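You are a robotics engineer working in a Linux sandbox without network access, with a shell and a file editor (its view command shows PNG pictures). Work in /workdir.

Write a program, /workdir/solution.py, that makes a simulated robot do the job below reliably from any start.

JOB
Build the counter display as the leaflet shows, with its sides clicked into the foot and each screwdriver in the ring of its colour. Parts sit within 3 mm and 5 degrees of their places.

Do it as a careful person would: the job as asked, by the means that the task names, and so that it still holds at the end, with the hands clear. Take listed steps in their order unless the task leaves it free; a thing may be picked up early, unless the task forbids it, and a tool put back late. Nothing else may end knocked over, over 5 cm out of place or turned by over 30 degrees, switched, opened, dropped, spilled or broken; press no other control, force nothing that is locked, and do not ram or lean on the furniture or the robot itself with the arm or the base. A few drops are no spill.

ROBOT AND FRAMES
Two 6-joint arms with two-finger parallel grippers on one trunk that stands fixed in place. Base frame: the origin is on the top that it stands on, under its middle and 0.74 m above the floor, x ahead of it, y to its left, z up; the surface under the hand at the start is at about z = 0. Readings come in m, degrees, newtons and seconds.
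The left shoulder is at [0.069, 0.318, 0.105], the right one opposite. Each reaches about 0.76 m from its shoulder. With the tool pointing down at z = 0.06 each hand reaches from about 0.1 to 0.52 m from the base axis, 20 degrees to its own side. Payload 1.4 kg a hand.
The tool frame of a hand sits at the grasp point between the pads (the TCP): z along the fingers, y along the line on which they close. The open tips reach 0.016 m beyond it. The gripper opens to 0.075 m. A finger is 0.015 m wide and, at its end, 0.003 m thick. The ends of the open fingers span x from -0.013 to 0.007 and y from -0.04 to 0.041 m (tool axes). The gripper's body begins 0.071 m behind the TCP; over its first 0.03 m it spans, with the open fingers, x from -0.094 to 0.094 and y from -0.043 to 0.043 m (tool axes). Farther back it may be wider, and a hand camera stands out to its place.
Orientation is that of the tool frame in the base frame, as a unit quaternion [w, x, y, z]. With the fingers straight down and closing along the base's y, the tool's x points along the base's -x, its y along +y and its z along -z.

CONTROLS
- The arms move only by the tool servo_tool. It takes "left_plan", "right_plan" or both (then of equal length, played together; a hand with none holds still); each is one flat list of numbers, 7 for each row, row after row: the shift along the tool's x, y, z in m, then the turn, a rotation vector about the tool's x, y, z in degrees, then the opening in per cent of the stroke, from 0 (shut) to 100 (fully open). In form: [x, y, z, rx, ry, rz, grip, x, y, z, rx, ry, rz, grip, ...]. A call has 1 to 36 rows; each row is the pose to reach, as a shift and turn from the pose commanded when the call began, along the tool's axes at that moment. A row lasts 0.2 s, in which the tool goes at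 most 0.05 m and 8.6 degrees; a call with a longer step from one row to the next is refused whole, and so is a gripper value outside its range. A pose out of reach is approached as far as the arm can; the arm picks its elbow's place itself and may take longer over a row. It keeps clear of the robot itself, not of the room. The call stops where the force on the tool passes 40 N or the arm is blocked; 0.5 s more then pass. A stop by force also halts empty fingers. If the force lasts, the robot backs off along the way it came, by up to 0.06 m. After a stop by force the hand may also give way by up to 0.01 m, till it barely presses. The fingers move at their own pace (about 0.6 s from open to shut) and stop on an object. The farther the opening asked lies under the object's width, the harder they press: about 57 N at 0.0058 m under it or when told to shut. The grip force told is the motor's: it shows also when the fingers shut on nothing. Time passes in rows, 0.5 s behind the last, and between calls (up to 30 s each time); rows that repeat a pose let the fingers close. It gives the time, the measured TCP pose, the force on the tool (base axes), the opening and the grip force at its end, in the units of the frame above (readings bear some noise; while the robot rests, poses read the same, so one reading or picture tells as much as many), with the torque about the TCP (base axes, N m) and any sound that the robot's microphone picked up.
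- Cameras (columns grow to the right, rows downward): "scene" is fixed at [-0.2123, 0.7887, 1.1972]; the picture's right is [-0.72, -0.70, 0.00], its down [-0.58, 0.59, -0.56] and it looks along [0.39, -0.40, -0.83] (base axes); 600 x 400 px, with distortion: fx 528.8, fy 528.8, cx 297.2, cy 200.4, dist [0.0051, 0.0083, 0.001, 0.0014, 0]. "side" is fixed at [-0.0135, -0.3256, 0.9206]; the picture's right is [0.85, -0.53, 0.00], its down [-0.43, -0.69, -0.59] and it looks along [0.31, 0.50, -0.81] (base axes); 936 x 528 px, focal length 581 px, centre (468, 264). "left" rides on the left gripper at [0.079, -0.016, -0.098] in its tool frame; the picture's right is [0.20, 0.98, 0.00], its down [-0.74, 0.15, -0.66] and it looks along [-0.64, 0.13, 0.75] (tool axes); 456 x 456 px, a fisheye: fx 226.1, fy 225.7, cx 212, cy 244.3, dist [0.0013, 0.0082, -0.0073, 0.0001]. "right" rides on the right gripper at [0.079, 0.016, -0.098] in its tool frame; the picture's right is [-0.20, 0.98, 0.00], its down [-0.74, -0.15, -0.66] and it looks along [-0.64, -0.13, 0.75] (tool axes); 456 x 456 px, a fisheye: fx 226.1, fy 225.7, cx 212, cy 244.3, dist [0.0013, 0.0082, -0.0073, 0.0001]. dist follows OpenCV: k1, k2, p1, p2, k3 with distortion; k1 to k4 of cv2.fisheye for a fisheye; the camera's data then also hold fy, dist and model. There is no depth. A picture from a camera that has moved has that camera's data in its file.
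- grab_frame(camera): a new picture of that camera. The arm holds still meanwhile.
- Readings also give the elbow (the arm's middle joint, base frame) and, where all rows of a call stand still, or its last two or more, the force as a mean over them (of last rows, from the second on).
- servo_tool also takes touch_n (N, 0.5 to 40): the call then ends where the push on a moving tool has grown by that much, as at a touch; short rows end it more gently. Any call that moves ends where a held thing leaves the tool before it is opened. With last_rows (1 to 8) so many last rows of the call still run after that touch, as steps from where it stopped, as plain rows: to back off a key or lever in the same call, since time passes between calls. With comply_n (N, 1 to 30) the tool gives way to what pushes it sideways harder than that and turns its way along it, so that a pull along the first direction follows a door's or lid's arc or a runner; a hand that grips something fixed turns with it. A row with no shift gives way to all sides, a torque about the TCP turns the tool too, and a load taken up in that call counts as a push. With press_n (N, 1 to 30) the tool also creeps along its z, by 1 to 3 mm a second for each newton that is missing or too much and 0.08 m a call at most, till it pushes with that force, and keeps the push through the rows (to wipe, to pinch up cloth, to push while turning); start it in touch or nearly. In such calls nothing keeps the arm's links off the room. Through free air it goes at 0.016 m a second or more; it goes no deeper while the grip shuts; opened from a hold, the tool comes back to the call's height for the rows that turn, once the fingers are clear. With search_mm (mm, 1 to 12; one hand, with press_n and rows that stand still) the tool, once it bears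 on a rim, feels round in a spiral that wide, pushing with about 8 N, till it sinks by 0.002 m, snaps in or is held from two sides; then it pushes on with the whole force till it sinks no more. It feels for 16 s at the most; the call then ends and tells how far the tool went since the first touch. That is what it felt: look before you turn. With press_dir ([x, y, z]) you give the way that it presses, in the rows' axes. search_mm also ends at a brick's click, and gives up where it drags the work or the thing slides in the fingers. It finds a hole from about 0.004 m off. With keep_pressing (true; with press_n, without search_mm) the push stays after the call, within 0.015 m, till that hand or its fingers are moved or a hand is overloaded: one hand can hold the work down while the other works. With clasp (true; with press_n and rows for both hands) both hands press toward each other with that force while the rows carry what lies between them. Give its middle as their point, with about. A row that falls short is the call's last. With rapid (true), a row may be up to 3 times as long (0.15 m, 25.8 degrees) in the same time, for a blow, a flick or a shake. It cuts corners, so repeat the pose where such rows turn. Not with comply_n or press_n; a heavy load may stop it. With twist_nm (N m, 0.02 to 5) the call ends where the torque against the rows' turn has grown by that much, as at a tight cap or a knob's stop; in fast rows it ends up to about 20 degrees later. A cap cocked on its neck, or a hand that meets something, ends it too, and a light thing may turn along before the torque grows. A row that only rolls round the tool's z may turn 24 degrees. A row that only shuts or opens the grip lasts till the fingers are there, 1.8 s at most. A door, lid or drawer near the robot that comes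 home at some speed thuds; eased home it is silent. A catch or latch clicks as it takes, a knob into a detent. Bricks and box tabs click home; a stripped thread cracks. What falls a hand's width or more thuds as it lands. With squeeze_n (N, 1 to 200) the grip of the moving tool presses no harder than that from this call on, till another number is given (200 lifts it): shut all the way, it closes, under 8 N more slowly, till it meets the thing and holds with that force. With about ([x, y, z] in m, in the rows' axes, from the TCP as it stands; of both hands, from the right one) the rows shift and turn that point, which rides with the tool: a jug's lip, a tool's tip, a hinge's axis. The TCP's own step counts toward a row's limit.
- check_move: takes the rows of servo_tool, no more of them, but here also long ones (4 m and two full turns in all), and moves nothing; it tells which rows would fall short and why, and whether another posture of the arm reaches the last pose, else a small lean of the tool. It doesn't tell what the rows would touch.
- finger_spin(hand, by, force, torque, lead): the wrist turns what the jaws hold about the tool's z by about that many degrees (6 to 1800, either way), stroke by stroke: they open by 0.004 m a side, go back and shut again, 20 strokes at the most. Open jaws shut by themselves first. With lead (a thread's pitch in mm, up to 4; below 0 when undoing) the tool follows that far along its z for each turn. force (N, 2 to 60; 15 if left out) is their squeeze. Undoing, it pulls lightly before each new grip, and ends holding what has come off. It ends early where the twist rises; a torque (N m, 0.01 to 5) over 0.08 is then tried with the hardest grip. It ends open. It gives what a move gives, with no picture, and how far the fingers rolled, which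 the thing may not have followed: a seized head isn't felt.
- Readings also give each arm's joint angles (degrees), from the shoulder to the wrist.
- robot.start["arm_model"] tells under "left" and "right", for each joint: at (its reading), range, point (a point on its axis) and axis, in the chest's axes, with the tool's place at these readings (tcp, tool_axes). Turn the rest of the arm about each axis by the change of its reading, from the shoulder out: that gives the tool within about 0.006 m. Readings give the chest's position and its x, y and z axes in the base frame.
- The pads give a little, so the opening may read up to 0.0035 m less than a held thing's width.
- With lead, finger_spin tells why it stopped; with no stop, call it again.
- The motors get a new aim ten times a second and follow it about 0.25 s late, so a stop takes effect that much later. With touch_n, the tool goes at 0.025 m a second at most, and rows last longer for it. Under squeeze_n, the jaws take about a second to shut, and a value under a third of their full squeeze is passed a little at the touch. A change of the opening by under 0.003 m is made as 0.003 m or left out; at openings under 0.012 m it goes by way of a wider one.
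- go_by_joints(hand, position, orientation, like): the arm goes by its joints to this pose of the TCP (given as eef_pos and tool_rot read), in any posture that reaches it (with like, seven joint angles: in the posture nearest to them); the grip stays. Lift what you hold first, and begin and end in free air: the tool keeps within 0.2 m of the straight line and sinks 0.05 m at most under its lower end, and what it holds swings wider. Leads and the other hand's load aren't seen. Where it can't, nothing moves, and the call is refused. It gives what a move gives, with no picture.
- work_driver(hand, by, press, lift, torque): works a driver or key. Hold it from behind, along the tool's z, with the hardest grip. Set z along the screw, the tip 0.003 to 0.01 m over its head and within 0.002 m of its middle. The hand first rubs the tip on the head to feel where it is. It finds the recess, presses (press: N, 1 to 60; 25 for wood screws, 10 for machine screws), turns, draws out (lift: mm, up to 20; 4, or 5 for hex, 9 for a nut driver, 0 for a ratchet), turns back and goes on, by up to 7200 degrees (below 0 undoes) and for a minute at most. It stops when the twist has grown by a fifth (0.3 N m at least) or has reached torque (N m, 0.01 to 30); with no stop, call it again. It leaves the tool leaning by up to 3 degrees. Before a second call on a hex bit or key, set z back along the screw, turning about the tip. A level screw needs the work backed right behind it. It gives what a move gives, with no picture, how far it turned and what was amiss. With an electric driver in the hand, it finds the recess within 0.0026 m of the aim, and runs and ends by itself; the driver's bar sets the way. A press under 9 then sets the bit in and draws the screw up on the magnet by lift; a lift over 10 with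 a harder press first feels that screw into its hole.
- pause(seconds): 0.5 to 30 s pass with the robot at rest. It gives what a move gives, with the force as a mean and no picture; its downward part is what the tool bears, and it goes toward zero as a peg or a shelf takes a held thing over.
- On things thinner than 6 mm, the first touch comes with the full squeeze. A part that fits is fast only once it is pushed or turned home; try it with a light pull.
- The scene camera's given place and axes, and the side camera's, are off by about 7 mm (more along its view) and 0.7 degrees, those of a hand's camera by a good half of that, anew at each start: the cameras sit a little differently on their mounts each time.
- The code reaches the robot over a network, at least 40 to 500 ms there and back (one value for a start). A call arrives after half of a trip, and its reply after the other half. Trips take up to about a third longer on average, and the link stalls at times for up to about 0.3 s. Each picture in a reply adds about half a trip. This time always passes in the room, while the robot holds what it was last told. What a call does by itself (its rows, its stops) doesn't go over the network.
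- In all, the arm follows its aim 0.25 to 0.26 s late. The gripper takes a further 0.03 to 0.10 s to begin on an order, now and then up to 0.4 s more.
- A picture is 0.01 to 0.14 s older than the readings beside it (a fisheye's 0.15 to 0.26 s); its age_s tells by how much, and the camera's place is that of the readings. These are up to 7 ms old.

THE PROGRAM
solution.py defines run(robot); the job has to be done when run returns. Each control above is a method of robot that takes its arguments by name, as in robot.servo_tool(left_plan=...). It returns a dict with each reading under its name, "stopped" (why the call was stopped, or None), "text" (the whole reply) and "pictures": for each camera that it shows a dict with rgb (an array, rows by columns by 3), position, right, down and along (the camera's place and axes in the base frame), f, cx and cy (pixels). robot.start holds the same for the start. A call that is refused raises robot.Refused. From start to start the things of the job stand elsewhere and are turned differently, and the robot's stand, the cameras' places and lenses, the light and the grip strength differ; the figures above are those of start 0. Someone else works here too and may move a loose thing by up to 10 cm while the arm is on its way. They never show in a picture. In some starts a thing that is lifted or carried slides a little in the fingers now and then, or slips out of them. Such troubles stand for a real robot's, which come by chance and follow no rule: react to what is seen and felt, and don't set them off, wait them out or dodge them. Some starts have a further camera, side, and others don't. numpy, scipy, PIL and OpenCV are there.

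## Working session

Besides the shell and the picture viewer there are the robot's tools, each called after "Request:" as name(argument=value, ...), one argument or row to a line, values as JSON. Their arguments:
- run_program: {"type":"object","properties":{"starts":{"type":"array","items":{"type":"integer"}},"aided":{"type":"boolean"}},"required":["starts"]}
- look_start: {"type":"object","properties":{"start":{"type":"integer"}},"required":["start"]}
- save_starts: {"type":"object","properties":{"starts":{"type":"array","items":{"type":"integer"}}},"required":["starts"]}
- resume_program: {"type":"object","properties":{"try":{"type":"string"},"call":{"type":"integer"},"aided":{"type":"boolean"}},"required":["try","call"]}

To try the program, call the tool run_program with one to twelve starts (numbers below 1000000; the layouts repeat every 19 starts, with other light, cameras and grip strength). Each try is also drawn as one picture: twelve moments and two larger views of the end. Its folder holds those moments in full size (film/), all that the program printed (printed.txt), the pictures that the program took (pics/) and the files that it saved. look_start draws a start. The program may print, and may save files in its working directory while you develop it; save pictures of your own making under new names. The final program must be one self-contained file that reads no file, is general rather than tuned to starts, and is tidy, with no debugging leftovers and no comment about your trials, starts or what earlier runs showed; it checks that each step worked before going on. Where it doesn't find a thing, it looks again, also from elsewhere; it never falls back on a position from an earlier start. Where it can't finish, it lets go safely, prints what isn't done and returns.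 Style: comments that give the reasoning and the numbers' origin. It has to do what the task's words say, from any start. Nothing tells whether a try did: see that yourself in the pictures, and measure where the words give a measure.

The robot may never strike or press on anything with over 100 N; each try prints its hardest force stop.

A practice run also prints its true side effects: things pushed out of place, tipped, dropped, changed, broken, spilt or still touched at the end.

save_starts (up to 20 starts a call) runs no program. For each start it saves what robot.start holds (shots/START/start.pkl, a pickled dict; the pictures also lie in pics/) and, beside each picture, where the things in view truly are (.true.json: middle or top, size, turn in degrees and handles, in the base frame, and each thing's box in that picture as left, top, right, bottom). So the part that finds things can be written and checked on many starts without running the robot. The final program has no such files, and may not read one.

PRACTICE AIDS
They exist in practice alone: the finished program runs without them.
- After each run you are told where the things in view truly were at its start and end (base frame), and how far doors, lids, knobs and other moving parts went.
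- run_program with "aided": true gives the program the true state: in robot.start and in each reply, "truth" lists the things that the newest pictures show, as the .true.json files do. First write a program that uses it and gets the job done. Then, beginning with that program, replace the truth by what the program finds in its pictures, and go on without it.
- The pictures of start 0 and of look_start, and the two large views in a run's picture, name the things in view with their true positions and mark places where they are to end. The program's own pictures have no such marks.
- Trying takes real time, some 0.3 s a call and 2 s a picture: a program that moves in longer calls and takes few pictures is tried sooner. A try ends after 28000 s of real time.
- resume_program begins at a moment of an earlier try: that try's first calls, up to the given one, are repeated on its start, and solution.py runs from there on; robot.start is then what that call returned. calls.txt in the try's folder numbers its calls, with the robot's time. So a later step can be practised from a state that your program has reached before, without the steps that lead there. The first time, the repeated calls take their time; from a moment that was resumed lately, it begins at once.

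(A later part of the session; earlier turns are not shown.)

```bash
cd /workdir; cat src/a_geometry.py src/b_shapes.py
```

```text
import cv2
import numpy as np
from scipy.sparse.csgraph import dijkstra
from scipy.spatial.transform import Rotation

MM = 0.001
HANDS = ("left", "right")


class Trouble(Exception):
    """A step did not work out; the text says what was seen or felt."""


# ---------------------------------------------------------------------------------------------
# Poses (4 x 4, m and degrees; most helpers also take stacks of them)
# ---------------------------------------------------------------------------------------------

def turn(axis, degrees):
    """Pose that turns about axis 0, 1 or 2."""
    angle = np.radians(degrees)
    i, j = (axis + 1) % 3, (axis + 2) % 3
    out = np.zeros(np.shape(angle) + (4, 4))
    out[..., 3, 3] = out[..., axis, axis] = 1
    out[..., i, i] = out[..., j, j] = np.cos(angle)
    out[..., j, i] = np.sin(angle)
    out[..., i, j] = -np.sin(angle)
    return out


def shift(x=0.0, y=0.0, z=0.0):
    offset = np.stack(np.broadcast_arrays(x, y, z), -1)
    out = np.zeros(offset.shape[:-1] + (4, 4)) + np.eye(4)
    out[..., :3, 3] = offset
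    return out


def inverse(pose):
    return np.linalg.inv(pose)


def carry(pose, points):
    """The points (n x 3) moved by the pose or by each pose of a stack."""
    return np.asarray(points, float) @ np.swapaxes(pose[..., :3, :3], -1, -2) + (
        pose[..., None, :3, 3] if np.ndim(points) > 1 else pose[..., :3, 3])


def from_step(step):
    """Pose from six numbers: shift (m) and rotation vector (rad)."""
    step = np.asarray(step, float)
    out = shift(step[..., 0], step[..., 1], step[..., 2])
    out[..., :3, :3] = Rotation.from_rotvec(step[..., 3:]).as_matrix()
    return out


def to_step(pose):
    return np.concatenate([pose[..., :3, 3], Rotation.from_matrix(pose[..., :3, :3]).as_rotvec()], -1)


def gap(a, b):
    """How far two poses lie apart: m and degrees."""
    step = to_step(inverse(a) @ b)
    return np.linalg.norm(step[..., :3], axis=-1), np.degrees(np.linalg.norm(step[..., 3:], axis=-1))


def between(a, b, shares):
    """Poses on the straight way from a to b."""
    return a @ from_step(np.multiply.outer(shares, to_step(inverse(a) @ b)))


def adjoint(pose):
    """Takes a small step (see from_step) in the pose's own axes to one in the outer axes."""
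    out = np.zeros((6, 6))
    out[:3, :3] = out[3:, 3:] = pose[:3, :3]
    out[:3, 3:] = np.cross(pose[:3, 3], pose[:3, :3].T).T
    return out


def spread(mm, degrees):
    """Standard deviations of a step; each argument is one number or three."""
    return np.r_[np.broadcast_to(mm, 3) * MM, np.radians(np.broadcast_to(degrees, 3))]


def heading(direction):
    return np.degrees(np.arctan2(direction[..., 1], direction[..., 0]))


def wrap(degrees):
    return (degrees + 180) % 360 - 180


def unit(vectors):
    return vectors / np.maximum(np.linalg.norm(vectors, axis=-1, keepdims=True), 1e-12)


def ramp(x, zero, one):
    return np.clip((x - zero) / (one - zero), 0, 1)


def box_distance(local, half):
    beyond = np.abs(local) - half
    return np.linalg.norm(np.maximum(beyond, 0), axis=-1) + np.minimum(beyond.max(-1), 0)


def grid(*axes):
    """All combinations of the given values, one flat array for each argument."""
    return [a.ravel() for a in np.meshgrid(*axes, indexing="ij")]


# ---------------------------------------------------------------------------------------------
# Kinematics. Lengths and ranges are those of robot.start["arm_model"] with its joints put upright.
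# Joints: base yaw, shoulder, elbow, wrist pitch, wrist yaw, roll, in the same sense for both arms.
# ---------------------------------------------------------------------------------------------

SHOULDER_OUT, UPPER_ARM, FOREARM, FOREARM_RISE, WRIST = 0.02, 0.264, 0.245, 0.06, 0.074
WRIST_TO_TCP = shift(0.044, 0, 0.1663)
DOWN = turn(1, 180)
JOINT_LOW = np.array([-148.0, -88, 2, -88, -88, -118])
JOINT_HIGH = np.array([148.0, 118, 175, 88, 88, 118])


def link_poses(base, q):
    """Poses of turret, upper arm, forearm, wrist and tool."""
    turret = base @ turn(2, q[..., 0])
    upper = turret @ shift(SHOULDER_OUT) @ turn(1, q[..., 1])
    fore = upper @ shift(z=UPPER_ARM) @ turn(1, q[..., 2] - 90)
    wrist = fore @ shift(FOREARM, 0, FOREARM_RISE) @ turn(1, q[..., 3] - 90)
    tool = wrist @ shift(z=-WRIST) @ turn(0, -q[..., 4]) @ DOWN @ turn(2, q[..., 5]) @ WRIST_TO_TCP
    return turret, upper, fore, wrist, tool


def joint_axes(base, q):
    """The steps of the tool in base axes (see from_step) for one radian of each joint: 6 x 6."""
    turret, upper, fore, wrist, tool = link_poses(base, q)
    centre = wrist @ shift(z=-WRIST)
    frames = [(turret, 2, 1), (upper, 1, 1), (fore, 1, 1), (wrist, 1, 1), (centre, 0, -1),
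              (tool @ inverse(WRIST_TO_TCP), 2, 1)]
    return np.stack([sign * adjoint(frame)[:, 3 + axis] for frame, axis, sign in frames], 1)


def weight_torques(q):
    """Rough torques (N m) of the arm's own weight on its joints; only their trend matters."""
    shoulder, fore, pitch = np.radians(np.moveaxis(np.cumsum(q[..., 1:4], -1), -1, 0))
    yaw, roll = np.radians(q[..., 4]), np.radians(q[..., 5])
    on_pitch = np.sin(pitch) * (0.8 + 0.45 * np.cos(yaw))
    on_elbow = on_pitch + 4.0 * np.sin(fore) - 1.1 * np.cos(fore)
    return np.stack([0 * yaw, on_elbow + 7.2 * np.sin(shoulder), on_elbow, on_pitch, 0.45 * np.cos(pitch) * np.sin(yaw),
                     -0.07 * np.sin(pitch) * np.sin(roll)], -1)


def solve_joints(base, tool):
    """Joint angles (elbow up) for a tool pose, and the degrees left to the nearest limit."""
    tool = inverse(base) @ tool
    centre = (tool @ inverse(WRIST_TO_TCP))[..., :3, 3]
    yaw = heading(centre)
    along = (turn(2, -yaw) @ tool)[..., :3, 2]
    wrist_yaw = -np.degrees(np.arcsin(np.clip(along[..., 1], -1, 1)))
    pitch = (np.arctan2(along[..., 0], along[..., 2]) + 0.5) % (2 * np.pi) - 0.5
    radius = np.hypot(centre[..., 0], centre[..., 1])
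    out = radius - SHOULDER_OUT - WRIST * np.sin(pitch)
    up = centre[..., 2] - WRIST * np.cos(pitch)
    fore = np.hypot(FOREARM, FOREARM_RISE)
    cosine = (out ** 2 + up ** 2 - UPPER_ARM ** 2 - fore ** 2) / (2 * UPPER_ARM * fore)
    bend = np.arccos(np.clip(cosine, -1, 1))
    shoulder = np.degrees(np.arctan2(out, up) - np.arctan2(fore * np.sin(bend), UPPER_ARM + fore * np.cos(bend)))
    elbow = np.degrees(bend + np.arctan2(FOREARM_RISE, FOREARM))
    pitch = np.degrees(pitch)
    rest = inverse(turn(2, yaw) @ turn(1, pitch - 180) @ turn(0, -wrist_yaw) @ DOWN) @ tool
    q = np.stack([yaw, shoulder, elbow, pitch - shoulder - elbow, wrist_yaw, heading(rest[..., :3, 0])], -1)
    return q, np.where(cosine < 1, joint_room(q), -1.0)


def joint_room(q):
    """Degrees to the nearest limit. Postures near the singular ones (elbow stretched, wrist turned
    square, wrist over the base axis) count as limits: small tool moves need wide joint moves there."""
    room = np.minimum(q - JOINT_LOW, JOINT_HIGH - q).min(-1)
    shoulder, fore, pitch = np.radians(np.moveaxis(np.cumsum(q[..., 1:4], -1), -1, 0))
    radius = (SHOULDER_OUT + UPPER_ARM * np.sin(shoulder) + FOREARM * np.sin(fore)
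              - FOREARM_RISE * np.cos(fore) + WRIST * np.sin(pitch))
    return np.minimum.reduce([room, (q[..., 2] - 25) / 2, 78 - np.abs(q[..., 4]), (radius - 0.09) * 300])


# ---------------------------------------------------------------------------------------------
# Shapes, in mm. Outer sizes are the parts' own; details were measured in rectified close-ups.
# ---------------------------------------------------------------------------------------------

PURPLE, WOOD, RED, BLUE, YELLOW, GREEN, ORANGE, STEEL, BLACK, PAPER = range(10)
# Kinds of edge: between two faces, round a dark opening, between two colours on one face, and one
# that is always seen against the background.
RIM, OPENING, PRINT, OUTLINE = range(4)


class Shape:
    """What the cameras and the planner know of a thing."""

    def __init__(self):
        self.edges = np.zeros((0, 15))   # point, tangent, the normals of both faces, colour, kind, slack
        self.probes = np.zeros((0, 5))   # point, colour, +1 where that colour must be and -1 where not
        self.boxes = np.zeros((0, 2, 3))  # middle, half size
        self.shrink = 0.6 * MM           # the boxes hide the thing's own edges only this far inside
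        self.proof = 0.7                 # the share of its edges that a picture must bear out
        self.stances = [(np.eye(4), spread(0.1, 0.05))]   # how it may rest, and how exactly

    def edge(self, a, b, normal, other, colour, kind=RIM, spacing=4.0, slack=1.0):
        """Samples along a straight edge. For an opening or a print, `other` points away from the colour."""
        a, b = np.asarray(a, float), np.asarray(b, float)
        length = np.linalg.norm(b - a)
        count = max(1, int(length / spacing))
        points = a + np.outer(np.linspace(0, 1, count + 2)[1:-1], b - a)
        rest = np.r_[(b - a) / length, unit(np.asarray(normal, float)), unit(np.asarray(other, float)), colour, kind, slack]
        self.edges = np.vstack([self.edges, np.c_[points * MM, np.tile(rest, (count, 1))]])

    def outline(self, corners, normal, colour, kind, spacing=4.0, hole=False):
        """A closed line on a face, anticlockwise about its normal; the colour lies outside a hole."""
        corners = np.asarray(corners, float)
        for a, b in zip(corners, np.roll(corners, -1, 0)):
            self.edge(a, b, normal, np.cross(b - a, normal) * (-1 if hole else 1), colour, kind, spacing)

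    def prism(self, corners, depth, colour, spacing=4.0):
        """A flat part: corners of one face, anticlockwise about `depth`, which leads to the other."""
        corners, depth = np.asarray(corners, float), np.asarray(depth, float)
        outward = unit(np.cross(np.roll(corners, -1, 0) - corners, depth))
        for k, (a, b) in enumerate(zip(corners, np.roll(corners, -1, 0))):
            if np.linalg.norm(b - a) > 4:
                self.edge(a, b, -depth, outward[k], colour, spacing=spacing)
                self.edge(a + depth, b + depth, depth, outward[k], colour, spacing=spacing)
            if np.cross(outward[k - 1], outward[k]) @ depth > 0:
                self.edge(a, a + depth, outward[k - 1], outward[k], colour, spacing=min(spacing, 3.0))

    def loft(self, profile, sides, colour, spacing=3.0):
        """A faceted round part about z from (z, radius) pairs, with corners on the y axis."""
        angles = np.radians(90 + 360 * np.arange(sides) / sides)
        spokes = np.c_[np.cos(angles), np.sin(angles), np.zeros(sides)]
        rings = [spokes * radius + [0, 0, z] for z, radius in profile]
        for low, high in zip(rings, rings[1:]):
            faces = np.cross(np.roll(low, -1, 0) - low, high - low)
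            for k in range(sides):
                self.edge(low[k], high[k], faces[k - 1], faces[k], colour, spacing=spacing)
        return rings

    def box(self, low, high):
        low, high = np.array(low) * MM, np.array(high) * MM
        self.boxes = np.concatenate([self.boxes, [[(low + high) / 2, np.abs(high - low) / 2]]])

    def probe(self, x, y, z, colour, sign=1):
        points = np.stack(grid(x, y, z), -1) * MM
        self.probes = np.vstack([self.probes, np.c_[points, np.tile([colour, sign], (len(points), 1))]])

    def skin(self, spacing=0.012):
        """Points all over the boxes, for the planner."""
        out = []
        for middle, half in self.boxes:
            axes = [np.linspace(-h, h, int(2 * h / spacing) + 2) for h in half]
            points = np.stack(grid(*axes), -1)
            out.append(middle + points[(np.abs(points) > half - 1e-6).sum(1) >= 2])
        return np.vstack(out)


def rectangle(half_x, half_y, z, y=0.0):
    return [(-half_x, y - half_y, z), (half_x, y - half_y, z), (half_x, y + half_y, z), (-half_x, y + half_y, z)]


def circle(radius, y, z, sides):
    """A polygon whose sides touch the circle at their middles, where the samples lie."""
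    angles = np.linspace(0, 2 * np.pi, sides, endpoint=False)
    radius = radius / np.cos(np.pi / sides)
    return np.c_[radius * np.cos(angles), y + radius * np.sin(angles), np.full(sides, z)]


def board(half_x, half_y, height, colour, spacing):
    shape = Shape()
    shape.prism(rectangle(half_x, half_y, 0), (0, 0, height), colour, spacing)
    shape.box((-half_x, -half_y, 0), (half_x, half_y, height))
    return shape


# The display's axes: x to its back, y to the left as seen from the front, z up.
SIDE_Y, FOOT_TOP, RAIL_TOP, REST_TOP = 110, 26, 14, 25
TAB_DEPTH, TENON_HEIGHT, POST_TOP, FORK_X, FORK_BOTTOM = 19, 16, 170, 51, 136
STEPS = {"three-hole rail": (12, 96), "two-hole rail": (-38, 48)}   # tenon's x, step's height on the side
# Ring colours and their y, as in the leaflet's view from above.
RINGS = {"three-hole rail": {RED: 72, BLUE: 0, YELLOW: -72}, "two-hole rail": {GREEN: 36, ORANGE: -36}}
DRIVERS = {"yellow driver": YELLOW, "blue driver": BLUE, "red driver": RED,   # in the leaflet's order
           "orange driver": ORANGE, "green driver": GREEN}
# The rest's slots, as the poses of what stands in them.
IN_REST = {"first side": shift(-0.04, 0.07, REST_TOP * MM), "second side": shift(-0.04, 0, REST_TOP * MM),
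           "sign": shift(0, -0.07, 0.005) @ turn(2, 90)}


def foot_shape():
    shape = board(66, 130, FOOT_TOP, PURPLE, 5)
    for y in (-SIDE_Y, SIDE_Y):
        shape.outline(rectangle(35.3, 4.9, FOOT_TOP, y), (0, 0, 1), PURPLE, OPENING, 2.5, hole=True)
    shape.probe(np.linspace(-58, 58, 5), [-123, -90, -45, 0, 45, 90, 123], FOOT_TOP, PURPLE)
    shape.probe([-80, 80], np.linspace(-120, 120, 7), FOOT_TOP / 2, PURPLE, -1)
    shape.probe(np.linspace(-55, 55, 4), [-144, 144], FOOT_TOP / 2, PURPLE, -1)
    return shape


def rail_shape(rings):
    shape = board(20, 128, RAIL_TOP, WOOD, 4)
    for y in (-SIDE_Y, SIDE_Y):
        shape.outline(rectangle(10.3, 4.9, RAIL_TOP, y), (0, 0, 1), WOOD, OPENING, 2.5, hole=True)
    for colour, y in rings.items():
        shape.outline(circle(18, y, RAIL_TOP, 28), (0, 0, 1), colour, PRINT)
        shape.outline(circle(5.5, y, RAIL_TOP, 8), (0, 0, 1), colour, PRINT, hole=True)
        shape.probe([-9, 9], [y - 9, y + 9], RAIL_TOP, colour)
        shape.probe([-12, 12], y, RAIL_TOP, colour)
        shape.probe(0, [y - 12, y + 12], RAIL_TOP, colour)
        shape.probe([-12, 12], [y - 25, y + 25], RAIL_TOP, WOOD)
    shape.probe([-14, 14], [-122, -100, 100, 122], RAIL_TOP, WOOD)
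    shape.probe([-32, 32], np.linspace(-120, 120, 7), RAIL_TOP / 2, WOOD, -1)
    shape.probe(0, [-140, 140], RAIL_TOP / 2, WOOD, -1)
    return shape


def side_shape():
    """The origin lies midway between the shoulders that sit on the foot."""
    def tenon(x, z):
        top = z + TENON_HEIGHT
        return [(x - 10, z), (x - 10, top - 2), (x - 8, top), (x + 8, top), (x + 10, top - 2), (x + 10, z)]

    profile = [(-62, 0), (-62, 48), *tenon(*STEPS["two-hole rail"]), (-14, 48), (-14, 96),
               *tenon(*STEPS["three-hole rail"]), (40, 96), (40, POST_TOP), (46, POST_TOP), (48, POST_TOP - 3),
               (48, FORK_BOTTOM), (54, FORK_BOTTOM), (54, POST_TOP - 3), (56, POST_TOP), (62, POST_TOP), (62, 0),
               (35, 0), (35, 3 - TAB_DEPTH), (32, -TAB_DEPTH), (-32, -TAB_DEPTH), (-35, 3 - TAB_DEPTH), (-35, 0)]
    shape = Shape()
    shape.stances = [(shift(z=REST_TOP * MM), spread(0.7, (2.5, 0.5, 0)))]   # it can lean in its slot
    shape.prism([(x, -4.5, z) for x, z in profile], (0, 9, 0), WOOD, 3.5)
    for x0, x1, z0, z1 in [(-35, 35, -TAB_DEPTH, 0), (-62, 62, 0, 48), (-14, 62, 48, 96), (-48, -28, 48, 64),
                           (2, 22, 96, 112), (40, 62, 96, POST_TOP)]:
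        shape.box((x0, -4.5, z0), (x1, 4.5, z1))
    shape.probe([-56, -30, 0, 30, 56], 0, [8, 40], WOOD)
    shape.probe([-7, 25, 56], 0, [65, 90], WOOD)
    shape.probe([46, 56], 0, [110, 130], WOOD)
    shape.probe([44, 58], 0, [150, 165], WOOD)
    shape.probe(-38, 0, 57, WOOD)
    shape.probe(12, 0, 105, WOOD)
    for x, z in [(-72, 35), (-60, 62), (-38, 78), (-26, 90), (-10, 110), (12, 126), (28, 140), (28, 165),
                 (51, 182), (73, 165), (73, 130), (73, 95), (73, 60)]:
        shape.probe(x, 0, z, WOOD, -1)
    return shape


def sign_shape():
    """The origin lies at the middle of the lower edge. Both faces bear the same print."""
    shape = board(2.5, 130, 110, PURPLE, 5)
    shape.stances = [(shift(z=5 * MM), spread(0.7, (0.3, 2.5, 0)))]
    shape.probe(0, np.linspace(-118, 118, 7), [22, 98], PURPLE)
    shape.probe(0, [-118, 118], [47, 72], PURPLE)
    shape.probe(0, np.linspace(-118, 118, 7), 120, PURPLE, -1)
    shape.probe(0, [-140, 140], [30, 60, 95], PURPLE, -1)
    return shape


def rest_shape():
    shape = board(138, 88, REST_TOP, WOOD, 6)
    shape.probe(np.linspace(-128, 128, 6), [-40, 35, 80], REST_TOP, WOOD)
    shape.probe([-152, 152], np.linspace(-75, 75, 4), 12, WOOD, -1)
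    shape.probe(np.linspace(-120, 120, 5), [-102, 102], 12, WOOD, -1)
    return shape


def driver_shape(colour, stubby):
    """z runs from the handle's front face toward its butt; lying on a flat, x is up."""
    if stubby:
        handle, butt, shaft, blade, radius = [(0, 10), (5, 14.4), (9, 14.4), (18, 11.5), (29, 14.4), (39, 14.4), (50, 11)], 56, 40, 13, 3.0
    else:
        handle, butt, shaft, blade, radius = [(0, 9.5), (6, 14.4), (12, 14.4), (30, 11), (52, 14.4), (93, 14.4)], 100, 100, 12, 2.75
    shape = Shape()
    shape.shaft, shape.butt, shape.shrink = shaft * MM, butt * MM, 5 * MM
    shape.stances = [(shift(z=12.5 * MM) @ turn(1, -90), spread(0.3, (2, 0.5, 0)))]
    rings = shape.loft(handle, 6, colour)
    for k in range(6):
        for ring, inner, kind in ((rings[0], rings[1], RIM), (rings[-1], rings[-2], PRINT)):
            along = ring[k] - ring[k - 1]
            face = np.cross(along, (inner[k] - ring[k]) * (1 if kind == RIM else -1))
            shape.edge(ring[k - 1], ring[k], face, (0, 0, -1 if kind == RIM else 1), colour, kind, 3)
    shape.loft([(blade - shaft, radius), (0, radius)], 12, STEEL, 4)
    shape.loft([(1 - shaft, radius - 0.8), (blade - shaft, radius - 0.4)], 12, BLACK, 2)
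    shape.box((-12.5, -14.4, 0), (12.5, 14.4, butt))
    shape.box((-radius, -radius, -shaft), (radius, radius, 0))
    for z in np.linspace(6, butt - 13, 6):
        shape.probe(0, [-7, 7], z, colour)
        shape.probe(0, [-22, 22], z, colour, -1)
    shape.probe(0, [-7, 7], [-14, butt + 8], colour, -1)
    return shape


LEAFLET_LEAN = 26.8   # an A3 sheet (297 mm) that stands 265 mm high


def leaflet_shape():
    """The origin lies at the middle of the lower edge, z up the sheet, x into it."""
    shape = Shape()
    shape.outline([(0, 210, 1), (0, -210, 1), (0, -210, 297), (0, 210, 297)], (-1, 0, 0), PAPER, PRINT, 8)
    shape.stances = [(turn(1, LEAFLET_LEAN), spread(1, (0.2, 1, 0)))]
    shape.proof = 0.45   # it hardly stands out from the wall
    shape.box((0, -210, 0), (3, 210, 297))
    shape.probe(0, [-195, -10, 20, 195], [8, 40, 80], PAPER)
    shape.probe(0, np.linspace(-190, 190, 7), -14, PAPER, -1)
    shape.probe(0, [-224, 224], [10, 40], PAPER, -1)
    shape.probe(0, np.linspace(-155, -45, 5), 76, PURPLE)
    shape.probe(0, [-150, -50], 30, WOOD)
    shape.probe(0, np.linspace(-155, -45, 5), [7, 105], PURPLE, -1)
    return shape


def finger_shape(width):
    """The outlines of both fingers in the tool's axes, measured in the hand cameras' pictures."""
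    corners = np.array([(-53.6, 2.5, -40.4), (-17.8, 0.06, -0.85), (-4.2, 0, 14.4), (7, 0, 14.3),
                        (6.8, 2.76, 13.9), (7.2, 7.3, -13.1), (7.3, 22.4, -49.5)])
    outward = [(0, -1, 0), (0, -1, 0), (0, -1, 1), (0, 0, 1), (0, 1, 0), (0, 1, 0)]
    shape = Shape()
    for mirror in ([1, 1, 1], [1, -1, 1]):
        line = (corners + [0, width / MM / 2, 0]) * mirror
        for a, b, away in zip(line, line[1:], outward):
            shape.edge(a, b, (0, 0, 0), np.multiply(away, mirror), BLACK, OUTLINE, 3)
    return shape


def arm_boxes(width):
    """What hides things from a camera: boxes round each link of link_poses."""
    turret, upper, fore, wrist, tool = [Shape() for _ in range(5)]
    turret.box((-45, -45, -105), (55, 45, 35))
    upper.box((-38, -45, -30), (38, 45, 300))
    fore.box((-35, -40, -35), (275, 40, 95))
    wrist.box((-35, -35, -105), (105, 35, 35))
    tool.box((-95, -57, -92), (8, 57, -60))
    tool.box((-95, -32, -210), (-10, 32, -92))
    for side in (-1, 1):
        for back, thick, low, high in [(-18, 6, 0, 16), (-32, 9, -15, 0), (-46, 16, -30, -15),
                                       (-60, 22, -45, -30), (-88, 28, -62, -45)]:
            tool.box((back, side * width / MM / 2, low), (8.5, side * (width / MM / 2 + thick), high))
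    return [link.boxes for link in (turret, upper, fore, wrist, tool)]


def arm_spheres(width):
    """Spheres (middle and radius, m) that fill the upper arm, forearm, wrist and hand."""
    upper = [(0, 0, z, 42) for z in (150, 210, 264)]
    fore = [(40, 0, 40, 38), *((x, 0, 60, 34) for x in (90, 130, 170, 210, 245))]
    wrist = [(0, 0, -40, 30), (0, 0, -74, 32), (45, 0, -74, 32), (75, 0, -74, 32)]
    hand = [(x, y, -77, 17) for x in (-78, -55, -32, -10) for y in (-40, -14, 14, 40)]
    hand += [(-44, 0, z, 30) for z in (-110, -135, -160)] + [(-80, 0, -103, 20)]
    hand += [(x, 0, -126, 13) for x in (0, 20, 40, 60)]
    for side in (-1, 1):
        for z, back, thick in [(13.5, -6, 4), (7, -12, 4.5), (0, -18, 5.2), (-8, -25, 6.6), (-17, -33, 9),
                               (-27, -42, 13), (-39, -53, 18), (-52, -80, 24)]:
            hand += [(x, side * (width / MM + thick) / 2, z, thick / 2)
                     for x in np.linspace(back + thick / 2, 7.5 - thick / 2, 4)]
    return [np.array(spheres) * MM for spheres in (upper, fore, wrist, hand)]
```

```bash
cd /workdir; sed -n 1,330p src/c_vision.py
```

```text
# ---------------------------------------------------------------------------------------------
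# Pictures
# ---------------------------------------------------------------------------------------------

# ln(red / green) and ln(blue / green) of each material once the table is made grey, the share of
# that which is left where the surface shines, and the scatter.
COLOURS = {PURPLE: (0.95, 0.62, 0.4, 0.16), WOOD: (0.27, -0.45, 0.65, 0.1), RED: (1.4, -0.3, 0.55, 0.2),
           BLUE: (-0.55, 0.72, 0.5, 0.17), YELLOW: (0.22, -1.8, 0.55, 0.17), GREEN: (-0.9, -0.68, 0.55, 0.18),
           ORANGE: (0.75, -0.85, 0.7, 0.13), PAPER: (0.05, -0.08, 0.0, 0.1)}


def chroma(rgb):
    logs = np.log(rgb + 3)   # the 3 counts keep the grain of dark pixels from looking like colour
    return logs[..., ::2] - logs[..., 1:2]


def sample(image, pixels):
    """Interpolated values at pixels (rows x columns x 2)."""
    return cv2.remap(image, pixels.astype(np.float32), None, cv2.INTER_LINEAR, borderMode=cv2.BORDER_REPLICATE)


def hidden(eye, points, boxes):
    """Which points lie behind one of the boxes (a stack of poses, and half sizes)."""
    poses, half = boxes
    local = inverse(poses)
    start = carry(local, eye)[:, None].astype(np.float32)
    way = carry(local, points).astype(np.float32) - start
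    way[way == 0] = 1e-9
    middle, reach = -start / way, np.abs(half[:, None].astype(np.float32) / way)
    enter, leave = (middle - reach).max(-1), (middle + reach).min(-1)
    return ((enter < leave) & (enter < 1) & (enter > 0)).any(0)


class Picture:
    def __init__(self, camera, data):
        self.camera, self.data = camera, data
        self.fisheye = data.get("model") == "fisheye"
        self.rgb = data["rgb"].astype(np.float32)
        self.tones = np.sqrt(self.rgb)   # evens out the grain between light and dark
        self.maps = {}

    def pixels(self, local):
        """Where points in the camera's axes are drawn."""
        data, k = self.data, self.data.get("dist", np.zeros(5))
        x, y, z = np.moveaxis(local, -1, 0)
        if self.fisheye:
            radius = np.hypot(x, y) + 1e-12
            angle = np.minimum(np.arctan2(radius, z), 1.4)
            scale = angle * np.polyval([*k[3::-1], 1], angle * angle) / radius
            x, y = x * scale, y * scale
        else:
            x, y = np.clip([x, y] / np.maximum(z, 1e-3), -2, 2)
            square = x * x + y * y
            scale = np.polyval([k[4], k[1], k[0], 1], square)
            x, y = (x * scale + 2 * k[2] * x * y + k[3] * (square + 2 * x * x),
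                    y * scale + 2 * k[3] * x * y + k[2] * (square + 2 * y * y))
        return np.stack([data["f"] * x + data["cx"], data.get("fy", data["f"]) * y + data["cy"]], -1)

    def within(self, pixels, margin=3):
        size = np.array(self.rgb.shape[1::-1])
        inside = ((pixels > margin) & (pixels < size - 1 - margin)).all(-1)
        if self.fisheye:   # the corners beyond the lens's circle are black
            inside &= np.linalg.norm(pixels - size / 2, axis=-1) < 0.52 * size[0] - margin
        return inside

    def balance(self, eye):
        """Takes the colour cast off: the table, gathered over this camera's pictures, is grey."""
        table = np.stack(grid(np.arange(0.05, 0.5, 0.02), np.arange(-0.4, 0.5, 0.02), 0.0), -1)
        pixels = self.pixels(carry(inverse(eye), table))
        smooth = cv2.GaussianBlur(self.rgb, (0, 0), 0.6)
        seen = sample(smooth, pixels[None])[0][self.within(pixels)]
        greys = chroma(seen)[(np.abs(chroma(seen)).max(-1) < 0.25) & (seen.min(-1) > 55)]
        self.camera.greys = np.vstack([self.camera.greys, greys])[:3000]
        self.chroma = chroma(smooth) - np.median(self.camera.greys, 0).astype(np.float32)
        self.light = smooth.max(-1)

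    def likeness(self, colour):
        """How well each pixel fits the material: 0 to 1."""
        if colour not in self.maps:
            grey = ramp(np.abs(self.chroma).max(-1), 0.45, 0.25)
            if colour == BLACK:
                value = grey * ramp(self.light, 90, 60)
            elif colour == STEEL:
                value = grey
            else:
                a, b, faded, scatter = COLOURS[colour]
                share = np.clip(self.chroma @ np.float32([a, b]) / (a * a + b * b), faded, 1.3)
                miss = np.hypot(self.chroma[..., 0] - share * a, self.chroma[..., 1] - share * b)
                value = ramp(miss, 1.6 * scatter, 0.7 * scatter)
                if colour == PAPER:
                    value = value * ramp(self.light / np.median(self.light[self.light > 55]), 1.05, 1.3)
            self.maps[colour] = value.astype(np.float32)
        return self.maps[colour]

    def probe(self, shape, poses, eye, boxes):
        """For each pose of a stack: how much of the shape's colours the picture shows (-1 to 1),
        and the share of its probes that are in view."""
        pixels = self.pixels(carry(inverse(eye) @ poses, shape.probes[:, :3]))
        seen = self.within(pixels) & (sample(self.blocked(eye, boxes), pixels) < 0.5)
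        total, share = np.zeros((2, len(poses)))
        colours, signs = shape.probes[:, 3:].T
        wanted = np.unique(colours[signs > 0])
        for colour in wanted:
            values = sample(self.likeness(int(colour)), pixels)
            inner, outer = (colours == colour) & (signs > 0), (colours == colour) & (signs < 0)
            total += ((2 * values - 1) * seen)[:, inner].mean(1)
            share += seen[:, inner].mean(1)
            if outer.any():
                total -= (values * seen)[:, outer].mean(1)
        return total / len(wanted), share / len(wanted)

    def blocked(self, eye, boxes):
        """A mask of what the arms cover."""
        if "arms" not in self.maps:
            mask = np.zeros(self.rgb.shape[:2], np.float32)
            spread = np.stack(grid(*[np.linspace(-1, 1, 4)] * 3), -1)
            for pose, half in zip(*boxes):
                local = carry(inverse(eye) @ pose, spread * half)
                if (local[:, 2] > 0.02).sum() > 8:
                    cv2.fillConvexPoly(mask, cv2.convexHull(self.pixels(local[local[:, 2] > 0.02]).astype(np.int32)), 1)
            self.maps["arms"] = mask
        return self.maps["arms"]

    def trace(self, pixels, normals, reach, colours, kinds):
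        """Looks along each normal, `reach` pixels either way, for the edge that is expected there.
        Gives how far out it lies and how clear it is (0 to 1)."""
        steps = np.arange(-np.ceil(reach.max()) - 3, np.ceil(reach.max()) + 3.1, 0.5)
        lines = pixels[:, None] + steps[:, None] * normals[:, None]
        along = (normals[:, ::-1] * [1, -1])[:, None]
        tones = sum(sample(self.tones, lines + k * along) for k in (-0.8, 0, 0.8)) / 3
        change = cv2.GaussianBlur(tones[:, 2:] - tones[:, :-2], (5, 1), 1.0)[:, 4:-4]
        contrast = np.linalg.norm(change, axis=-1)
        like = np.zeros(lines.shape[:2], np.float32)
        for colour in np.unique(colours):
            like[colours == colour] = sample(self.likeness(int(colour)), lines[colours == colour])
        inner = np.maximum(like[:, 2:-8], like[:, :-10] * 0.8)
        outer = np.minimum(like[:, 8:-2], like[:, 10:])
        kind, darker = kinds[:, None], change.sum(-1) < 0
        fits = np.select([kind == RIM, kind == OPENING, colours[:, None] == STEEL],
                         [0.7 * np.maximum(inner, outer) * (0.4 + 0.6 * np.minimum(inner, outer)), inner * darker, 0.7],
                         inner * (1 - 0.55 * outer))
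        peak = np.zeros_like(fits, bool)
        peak[:, 1:-1] = (contrast[:, 1:-1] >= contrast[:, :-2]) & (contrast[:, 1:-1] > contrast[:, 2:])
        steps = steps[5:-5]
        clear = peak * fits * ramp(contrast, 0.12, 0.4) * (0.6 + 0.4 * ramp(contrast, 0.4, 2.0))
        clear = clear * (np.abs(steps) <= reach[:, None])
        best = np.clip((clear * np.exp(-0.7 * (steps / reach[:, None]) ** 2)).argmax(1), 1, len(steps) - 2)
        rows = np.arange(len(best))
        before, at, after = (contrast[rows, best + k] for k in (-1, 0, 1))
        fine = np.clip(0.5 * (before - after) / np.minimum(before - 2 * at + after, -1e-6), -0.5, 0.5)
        return steps[best] + 0.5 * fine, clear[rows, best]


# ---------------------------------------------------------------------------------------------
# What is known of the room. One Kalman filter holds the things, the cameras and the arms' own
# errors, so that each picture of any thing also tells where the hand truly is.
# ---------------------------------------------------------------------------------------------

SLOP = spread(1.2, 0.3)   # how far a hand lies from where the model of its arm's errors puts it


class Node:
    """A camera or a thing: its pose in its parent's axes (or the base's), known only roughly."""

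    def __init__(self, world, name, parent=None, pose=None, shape=None, sigma=np.zeros(6)):
        self.world, self.name, self.parent, self.pose, self.shape = world, name, parent, pose, shape
        self.span = world.allot(self, sigma)
        self.greys = np.zeros((1, 2))
        self.lost = None   # where it last was, while it is missing

    def place(self):
        own = self.pose @ from_step(self.world.trial[self.span][:6])
        return self.parent.place() @ own if self.parent else own

    def slope(self):
        """The node's step in base axes for each of the filter's unknowns."""
        out = self.parent.slope() if self.parent else np.zeros((6, len(self.world.trial)))
        out[:, self.span] += adjoint(self.place())
        return out

    def commit(self):
        if self.pose is not None:
            self.pose = self.pose @ from_step(self.world.trial[self.span][:6])

    def loosen(self, sigma, about=np.eye(4)):
        """Allows for an unseen move about a frame given in the node's axes."""
        span, root = slice(self.span.start, self.span.start + 6), adjoint(about) * sigma
        self.world.cover[span, span] += root @ root.T

    def reset(self, parent, pose, sigma):
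        self.parent, self.pose, self.lost = parent, pose, None
        self.world.cover[self.span] = self.world.cover[:, self.span] = 0
        self.loosen(sigma)

    def attach(self, parent):
        """Gives the node another parent; its place and what is known of it stay."""
        place, change = self.place(), np.eye(len(self.world.trial))
        change[self.span] = adjoint(inverse(place)) @ (self.slope() - (parent.slope() if parent else 0))
        self.world.cover = change @ self.world.cover @ change.T
        self.parent, self.pose = parent, inverse(parent.place()) @ place if parent else place

    def turn_over(self, symmetry):
        """Swaps the pose for one that looks the same."""
        change = np.eye(len(self.world.trial))
        change[self.span, self.span] = adjoint(inverse(symmetry))
        self.pose, self.world.cover = self.pose @ symmetry, change @ self.world.cover @ change.T

    def settle(self, stance, sigma):
        """Takes it as measured that the thing rests in this stance: at that height and level."""
        self.attach(None)
        world, frame = self.world, self.place() @ inverse(stance)
        level = shift(*frame[:2, 3]) @ turn(2, heading(frame[:3, 0]))
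        rows = (adjoint(inverse(level)) @ self.slope())[2:5] / sigma[2:5, None]
        gain = np.linalg.solve(rows @ world.cover @ rows.T + np.eye(3), rows @ world.cover).T
        world.trial = -gain @ (to_step(inverse(level) @ frame)[2:5] / sigma[2:5])
        world.commit(world.cover - gain @ rows @ world.cover)

    def lose(self):
        self.lost, self.parent, self.pose = self.place(), None, None

    def root(self):
        return self.parent.root() if self.parent else self

    def rides(self, other):
        return self is other or (self.parent is not None and self.parent.rides(other))


class Arm(Node):
    """The tool's true pose. Behind a small leftover step (the node's own pose), the unknowns are
    each joint's zero error, each joint's sag per N m, and a step of the whole arm."""

    def __init__(self, world, hand, start):
        sigma = np.r_[SLOP, np.radians([1, 1, 1, 3, 3, 3]), np.radians([0, 0.1, 0.2, 0.6, 0.6, 0.6]), spread(5, 0.5)]
        super().__init__(world, hand, None, np.eye(4), None, sigma)
        self.errors = np.r_[np.zeros(6), np.radians([0, 0.05, 0.15, 0.4, 0.6, 0.6]), np.zeros(6)]
        self.base = shift(0.06, 0.3 if hand == "left" else -0.3, 0.1051)
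        # Pointing down, the tips are off by millimetres though the angles are off by degrees: the
        # arm's step largely undoes the zero errors there.
        usual = self.base @ shift(0.3, 0, -0.05) @ DOWN
        axes, tie = joint_axes(self.base, solve_joints(self.base, usual)[0]), np.eye(len(sigma))
        tie[18:21, 6:12] = -(axes[:3] + np.cross(axes[3:].T, usual[:3, 3]).T)
        world.cover[self.span, self.span] = (tie * sigma) @ (tie * sigma).T
        self.read_joints = None
        self.note(start)
        self.aim = self.read
        self.told_mount = inverse(self.read) @ camera_pose(start["pictures"][hand])
        self.camera = Node(world, hand, self, self.told_mount, sigma=spread(3, 0.3))

    def note(self, reply):
        w, x, y, z = reply[self.name + "_tool_rot"]
        read = shift(*reply[self.name + "_eef_pos"])
        read[:3, :3] = Rotation.from_quat([x, y, z, w]).as_matrix()
        self.width = reply[self.name + "_width"]
        self.follow(read)

    def follow(self, read):
        """Takes a new reading. The farther the joints went, the less of the leftover step stays."""
        joints = solve_joints(self.base, read)[0]
        if self.read_joints is not None:
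            self.slacken(np.exp(-np.linalg.norm(joints - self.read_joints) / 40))
        self.read, self.read_joints = read, joints

    def slacken(self, keep):
        own = slice(self.span.start, self.span.start + 6)
        self.pose = from_step(keep * to_step(self.pose))
        self.world.cover[own] *= keep
        self.world.cover[:, own] *= keep
        self.loosen(SLOP * np.sqrt(1 - keep ** 2))

    def truth(self, read_joints):
        """The arm's true base and joint angles for read ones."""
        zero, sag, step = (self.errors + self.world.trial[self.span][6:]).reshape(3, 6)
        return self.base @ from_step(step), read_joints + np.degrees(zero + sag * weight_torques(read_joints))

    def links(self, read_joints):
        *links, tool = link_poses(*self.truth(read_joints))
        return [*links, tool @ super().place()]

    def place(self):
        return self.links(self.read_joints)[-1]

    def solve(self, tool):
        """The joint readings at which the tool truly has this pose, and their room to the limits."""
        true, room = solve_joints(self.truth(self.read_joints)[0], tool @ inverse(self.pose))
        read = true
        for _ in range(2):
            read = read + true - self.truth(read)[1]
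        return read, np.minimum(room, joint_room(read))

    def slope(self):
        base, joints = self.truth(self.read_joints)
        axes, out = joint_axes(base, joints), np.zeros((6, len(self.world.trial)))
        out[:, self.span] = np.c_[adjoint(self.place()), axes, axes * weight_torques(self.read_joints), adjoint(base)]
        return out

    def commit(self):
        super().commit()
        self.errors = self.errors + self.world.trial[self.span][6:]

    def boxes(self, joints=None):
        links = self.links(self.read_joints if joints is None else joints)
        return gather([(pose, boxes, 0) for pose, boxes in zip(links, arm_boxes(self.width))])


def camera_pose(data):
    out = shift(*data["position"])
    out[:3, :3] = Rotation.from_matrix(np.c_[data["right"], data["down"], data["along"]]).as_matrix()
    return out


def gather(items):
    """Poses and half sizes of all boxes, from (pose, boxes, shrink) triples."""
    return (np.concatenate([pose @ shift(*boxes[:, 0].T) for pose, boxes, _ in items]),
            np.concatenate([np.maximum(boxes[:, 1] - shrink, 1e-5) for _, boxes, shrink in items]))


def join(*boxes):
    return tuple(np.concatenate(part) for part in zip(*boxes))


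class Sight:
    """The edges of one thing that a picture should show, and how the picture bears them out."""

    def __init__(self, picture, thing, shape, eye, boxes):
        self.picture, self.thing = picture, thing
        relative = inverse(eye) @ thing.place()
        edges = shape.edges
        toward = unit(inverse(relative)[:3, 3] - edges[:, :3])
        first, second = (edges[:, 6:9] * toward).sum(1), (edges[:, 9:12] * toward).sum(1)
        kinds, rim = edges[:, 13].copy(), edges[:, 13] == RIM
```

```bash
cd /workdir; sed -n 330,600p src/c_vision.py
```

```text
        kinds, rim = edges[:, 13].copy(), edges[:, 13] == RIM
        outline = rim & (first * second < 0)
        crease = rim & (np.minimum(first, second) > 0.15) & ((edges[:, 6:9] * edges[:, 9:12]).sum(1) < 0.3)
        kinds[outline] = OUTLINE
        keep = (kinds == OUTLINE) | crease | (~rim & (first > 0.2))
        # Round a hole the colour lies outside, so `away` always leads off the colour.
        away = edges[:, 9:12] + edges[:, 6:9] * rim[:, None] * np.where(outline, 1, -1)[:, None]
        local = carry(relative, edges[:, :3])
        pixels = picture.pixels(local)
        tangent = (picture.pixels(local + 1e-4 * edges[:, 3:6] @ relative[:3, :3].T) - pixels) / 1e-4
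        length = np.linalg.norm(tangent, axis=1)
        facing = keep.sum()
        keep &= picture.within(pixels, 5) & (local[:, 2] > 0.01) & (length > 1e-3)
        if boxes is not None and keep.any():
            keep[keep] = ~hidden(eye[:3, 3], carry(eye, local[keep]), boxes)
        normals = unit(tangent[:, ::-1] * [1, -1])
        side = picture.pixels(local + 1e-4 * away @ relative[:3, :3].T) - pixels
        self.normals = (normals * np.sign((normals * side).sum(1))[:, None])[keep]
        self.points, self.colours, self.kinds = edges[keep, :3], edges[keep, 12], kinds[keep]
        # Samples closer than about 4 pixels share their grain, so together they count as one.
        self.worth = np.minimum(length[keep] * 3.5 * MM / 4, 1)
        self.share, self.support = keep.sum() / max(facing, 1), 0.0

    def project(self, eye):
        """Pixels, and their shift along the normals for a step of the thing in base axes."""
        points = carry(self.thing.place(), self.points)
        local = carry(inverse(eye), points)
        pixels = self.picture.pixels(local)
        moved = self.picture.pixels(local + 1e-5 * eye[:3, None, :3])
        gradient = ((moved - pixels) * self.normals).sum(-1).T / 1e-5
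        return pixels, np.c_[gradient, np.cross(points, gradient)]

    def measure(self, eye, cover, limit):
        pixels, rows = self.project(eye)
        self.reach = np.clip(2.5 * np.sqrt(((rows @ cover) * rows).sum(1) + 0.6), 2, limit)
        offsets, self.clear = self.picture.trace(pixels, self.normals, self.reach, self.colours, self.kinds)
        self.found = pixels + offsets[:, None] * self.normals
        self.support = (self.worth * (np.abs(offsets) < 1.2) * (self.clear > 0.2)).sum() / self.worth.sum()

    def equations(self, eye):
        """Six equations of unit noise for the thing's step against the camera."""
        pixels, rows = self.project(eye)
        miss = ((self.found - pixels) * self.normals).sum(1)
        noise = self.reach / 4
        weights = self.worth * self.clear / (noise ** 2 + miss ** 2)
        weights = weights / (1 + (weights * noise ** 2).sum() / 150)   # errors of the shape don't average out
        reduced = np.linalg.qr(np.vstack([np.c_[rows, miss] * np.sqrt(weights)[:, None], np.zeros((7, 7))]), "r")
        return reduced[:6, :6], reduced[:6, 6]


class World:
    def __init__(self, start):
        self.nodes, self.trial, self.cover = [], np.zeros(0), np.zeros((0, 0))
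        self.rng = np.random.default_rng(0)
        self.breadth = (0.0, 0.0)   # the y of the job's outermost things
        self.arms = {hand: Arm(self, hand, start) for hand in HANDS}
        # The fixed cameras are off by about 7 mm, more along their view, and 0.7 degrees.
        self.cameras = {name: self.arms[name].camera if name in HANDS else
                        Node(self, name, None, camera_pose(data), sigma=spread((6, 6, 10), 0.6))
                        for name, data in start["pictures"].items()}
        shapes = {"foot": foot_shape(), "rest": rest_shape(), "leaflet": leaflet_shape(), "sign": sign_shape()}
        shapes.update(dict.fromkeys(("first side", "second side"), side_shape()))
        shapes.update({name: rail_shape(rings) for name, rings in RINGS.items()})
        shapes.update({name: driver_shape(colour, colour in RINGS["two-hole rail"]) for name, colour in DRIVERS.items()})
        self.things = {name: Node(self, name, shape=shape) for name, shape in shapes.items()}

    def allot(self, node, sigma):
        span = slice(len(self.trial), len(self.trial) + len(sigma))
        self.nodes.append(node)
        self.trial = np.zeros(span.stop)
        self.cover = np.pad(self.cover, (0, len(sigma)))
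        self.cover[span, span] = np.diag(sigma ** 2)
        return span

    def known(self):
        return [thing for thing in self.things.values() if thing.root().pose is not None]

    def boxes(self):
        return gather([(thing.place(), thing.shape.boxes, thing.shape.shrink) for thing in self.known()])

    def arm_boxes(self):
        return join(*(arm.boxes() for arm in self.arms.values()))

    def picture(self, name, data):
        if name in self.arms:
            self.arms[name].follow(camera_pose(data) @ inverse(self.arms[name].told_mount))
        picture = Picture(self.cameras[name], data)
        picture.balance(picture.camera.place())
        return picture

    def commit(self, cover):
        for node in self.nodes:
            node.commit()
        self.trial, self.cover = np.zeros(len(self.trial)), (cover + cover.T) / 2

    def save(self):
        return [dict(vars(node)) for node in self.nodes], self.cover.copy()

    def restore(self, saved):
        for node, fields in zip(self.nodes, saved[0]):
            vars(node).update(fields)
        self.trial, self.cover = np.zeros(len(self.trial)), saved[1].copy()

    def sights(self, picture, things):
        eye = picture.camera.place()
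        boxes = join(self.arm_boxes(), self.boxes()) if things else None
        sights = [Sight(picture, thing, thing.shape, eye, boxes) for thing in things]
        return [sight for sight in sights if sight.worth.sum() > 6]

    def fit(self, picture, choose, limits):
        """Moves the trial state till the edges agree, with ever shorter searches. `choose` gives the
        sights for the present state. Gives them and the new covariance; commit makes both last."""
        camera, cover, sights = picture.camera, self.cover, []
        for k, limit in enumerate(limits):
            sights = choose() if k % 2 == 0 else sights
            if not sights:
                break
            slopes = [sight.thing.slope() - camera.slope() for sight in sights]
            eye = camera.place()
            for sight, slope in zip(sights, slopes):
                sight.measure(eye, slope @ (0.5 ** (2 * k) * self.cover + cover) @ slope.T / (1 + (k == 0)), limit)
            for _ in range(2):
                eye = camera.place()
                rows, misses = zip(*(sight.equations(eye) for sight in sights))
                rows = np.vstack([row @ slope for row, slope in zip(rows, slopes)])
                gain = np.linalg.solve(rows @ self.cover @ rows.T + np.eye(len(rows)), rows @ self.cover).T
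                self.trial = gain @ (np.concatenate(misses) + rows @ self.trial)
            cover = self.cover - gain @ rows @ self.cover
        return sights, cover

    def fit_fingers(self, picture):
        """The open fingers show how the camera sits on the hand."""
        arm = picture.camera.parent
        shape = finger_shape(arm.width)
        _, cover = self.fit(picture, lambda: [Sight(picture, arm, shape, picture.camera.place(), None)],
                            (14, 9, 6, 4, 3, 2, 2))
        self.commit(cover)

    def blur(self, picture, things):
        """By about how many pixels the things as a whole may be off in the picture."""
        eye = picture.camera.place()
        middle = np.mean([thing.place()[:3, 3] for thing in things], 0)
        slope = adjoint(shift(*-middle)) @ (np.mean([thing.slope() for thing in things], 0) - picture.camera.slope())
        off = np.sqrt(np.trace(slope[:3] @ self.cover @ slope[:3].T))
        return picture.data["f"] * off / max(np.linalg.norm(middle - eye[:3, 3]), 0.2)

    def aim(self, picture, things):
        """Where edges could be mixed up, first tries many poses of the camera against the things' colours."""
        camera, boxes = picture.camera, self.arm_boxes()
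        places = [thing.place() for thing in things]
        slope = adjoint(inverse(camera.place())) @ (camera.slope() - np.mean([t.slope() for t in things], 0))
        prior = slope @ self.cover @ slope.T + np.diag(spread(0.1, 0.01) ** 2)
        eye, mean, cover = camera.place(), np.zeros(6), 2 * prior
        for count in (1500, 500, 300, 300):
            steps = self.rng.multivariate_normal(mean, cover, count, method="cholesky")
            change = eye @ inverse(eye @ from_step(steps))
            score = -0.01 * (steps @ np.linalg.inv(prior) * steps).sum(1)
            for thing, place in zip(things, places):
                value, seen = picture.probe(thing.shape, change @ place, eye, boxes)
                score += value + seen
            best = steps[np.argsort(-score)[:15]]
            mean, cover = best.mean(0), np.cov(best.T) + 0.1 * cover
        self.trial = self.cover @ slope.T @ np.linalg.solve(prior, mean)

    def guess(self, picture, shape, stance, low, high):
        """Where on the table, between two corners, the picture's colours fit a shape that rests in
        this stance. Gives the best few poses with their scores."""
        eye, boxes, rng = picture.camera.place(), self.arm_boxes(), self.rng
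        inner = shape.probes[shape.probes[:, 4] > 0]
        places = []
        for probe in rng.choice(inner, 12):
            point = carry(stance, probe[:3])
            spots = np.c_[rng.uniform(np.subtract(low, 0.1), np.add(high, 0.1), (30000, 2)), np.full(30000, point[2])]
            pixels = picture.pixels(carry(inverse(eye), spots))
            spots = spots[picture.within(pixels) & (sample(picture.likeness(int(probe[3])), pixels[None])[0] > 0.5)]
            if len(spots):
                yaws = rng.uniform(-180, 180, 900)
                places.append(np.c_[(rng.choice(spots, 900) - carry(turn(2, yaws), point))[:, :2], yaws])
        if not places:
            return []

        def poses(rows):
            return shift(rows[:, 0], rows[:, 1]) @ turn(2, rows[:, 2]) @ stance

        def score(rows):
            value, seen = picture.probe(shape, poses(rows), eye, boxes)
            return np.where(((rows[:, :2] > low) & (rows[:, :2] < high)).all(1), value / (seen + 0.25), -1)

        places = np.vstack(places)
        scores, starts = score(places), []
        for _ in range(12):
            starts.append(places[scores.argmax()])
            apart = places - starts[-1]
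            scores[(np.hypot(*apart[:, :2].T) < 0.025) & (np.abs(wrap(apart[:, 2])) < 20)] = -2
        best = np.array(starts)
        for scale in (1, 0.6, 0.35, 0.2):
            tries = best[:, None] + rng.normal(size=(len(best), 100, 3)) * np.multiply([0.009, 0.009, 6], scale)
            order = np.argsort(-score(tries.reshape(-1, 3)).reshape(len(best), -1), 1)[:, :5, None]
            best = np.take_along_axis(tries, order, 1).mean(1)
        scores, found = score(best), []
        for k in np.argsort(-scores):
            if scores[k] > max(0.25, 0.75 * scores.max()) and all(
                    np.hypot(*(best[k] - best[j])[:2]) > 0.008 or abs(wrap(best[k, 2] - best[j, 2])) > 8 for j in found):
                found.append(k)
        return [(poses(best[[k]])[0], scores[k]) for k in found[:4]]

    def find(self, picture, thing, low, high, mark=0):
        """Looks for a thing that rests on the table or in the rest. It counts as found where its
        colours fit and most of its edges are there. Gives the new mark, if that beats the old one."""
        camera, before = picture.camera, self.save()
        best = before
        for stance, sigma in thing.shape.stances:
            for pose, score in self.guess(picture, thing.shape, stance, low, high):
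                if self.taken(thing, pose):
                    continue
                # The guess shares the camera's error, which may be far more than its own.
                thing.reset(camera, inverse(camera.place()) @ pose, np.zeros(6))
                thing.loosen(spread((5, 5, 10), (3, 3, 4)), inverse(stance))
                thing.settle(stance, sigma)
                sights, cover = self.fit(picture, lambda: self.sights(picture, [thing]), (8, 6, 4, 3, 2, 2))
                self.commit(cover)
                if sights and sights[0].support > thing.shape.proof:
                    new = score + sights[0].support * (0.5 + 0.5 * sights[0].share)
                    best, mark = (self.save(), new) if new > mark else (best, mark)
                self.restore(before)
        self.restore(best)
        return mark

    def refit(self, picture, thing, sigma, about=np.eye(4)):
        """For a thing that may have moved farther than its edges are searched for: starts from many
        poses and keeps the one that the picture bears out best. Gives its support."""
        before = self.save()
        best, mark, support = before, 0, 0
        for k in range(14):
            thing.pose = thing.pose @ about @ from_step(self.rng.normal(size=6) * sigma * min(k / 5, 1.3)) @ inverse(about)
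            thing.loosen(sigma / 2, about)
            sights, cover = self.fit(picture, lambda: self.sights(picture, [thing]), (10, 7, 5, 3, 2, 2))
            self.commit(cover)
            if sights and sights[0].support ** 3 * sights[0].worth.sum() > 1.1 * mark:
                best, mark, support = self.save(), sights[0].support ** 3 * sights[0].worth.sum(), sights[0].support
            self.restore(before)
        self.restore(best if support > 0.55 else before)
        return support

    def taken(self, thing, pose):
        """Whether the thing would lie inside another one there."""
        middle = carry(pose, thing.shape.boxes[:, 0].mean(0))
        return any((box_distance(carry(inverse(other.place()), middle) - other.shape.boxes[:, 0], other.shape.boxes[:, 1])
                    < 0.003).any() for other in self.known() if not other.rides(thing))

    def find_in_rest(self, picture):
        """The rest looks alike from both ends; what stands in it tells which is which."""
        rest, before = self.things["rest"], self.save()
        parts, best, mark = [self.things[name] for name in IN_REST], before, 0.7
        for flip in (0, 180):
            rest.turn_over(turn(2, flip))
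            for part in parts:
                part.reset(rest, IN_REST[part.name], np.maximum(part.shape.stances[0][1], spread(0.7, 0.4)))
            sights, cover = self.fit(picture, lambda: self.sights(picture, [rest, *parts]), (6, 4, 3, 3, 2, 2))
            self.commit(cover)
            supports = [sight.support for sight in sights if sight.thing in parts and sight.worth.sum() > 20]
            if len(supports) == len(parts) and np.mean(supports) > mark:
                best, mark = self.save(), np.mean(supports)
            self.restore(before)
        self.restore(best)
```

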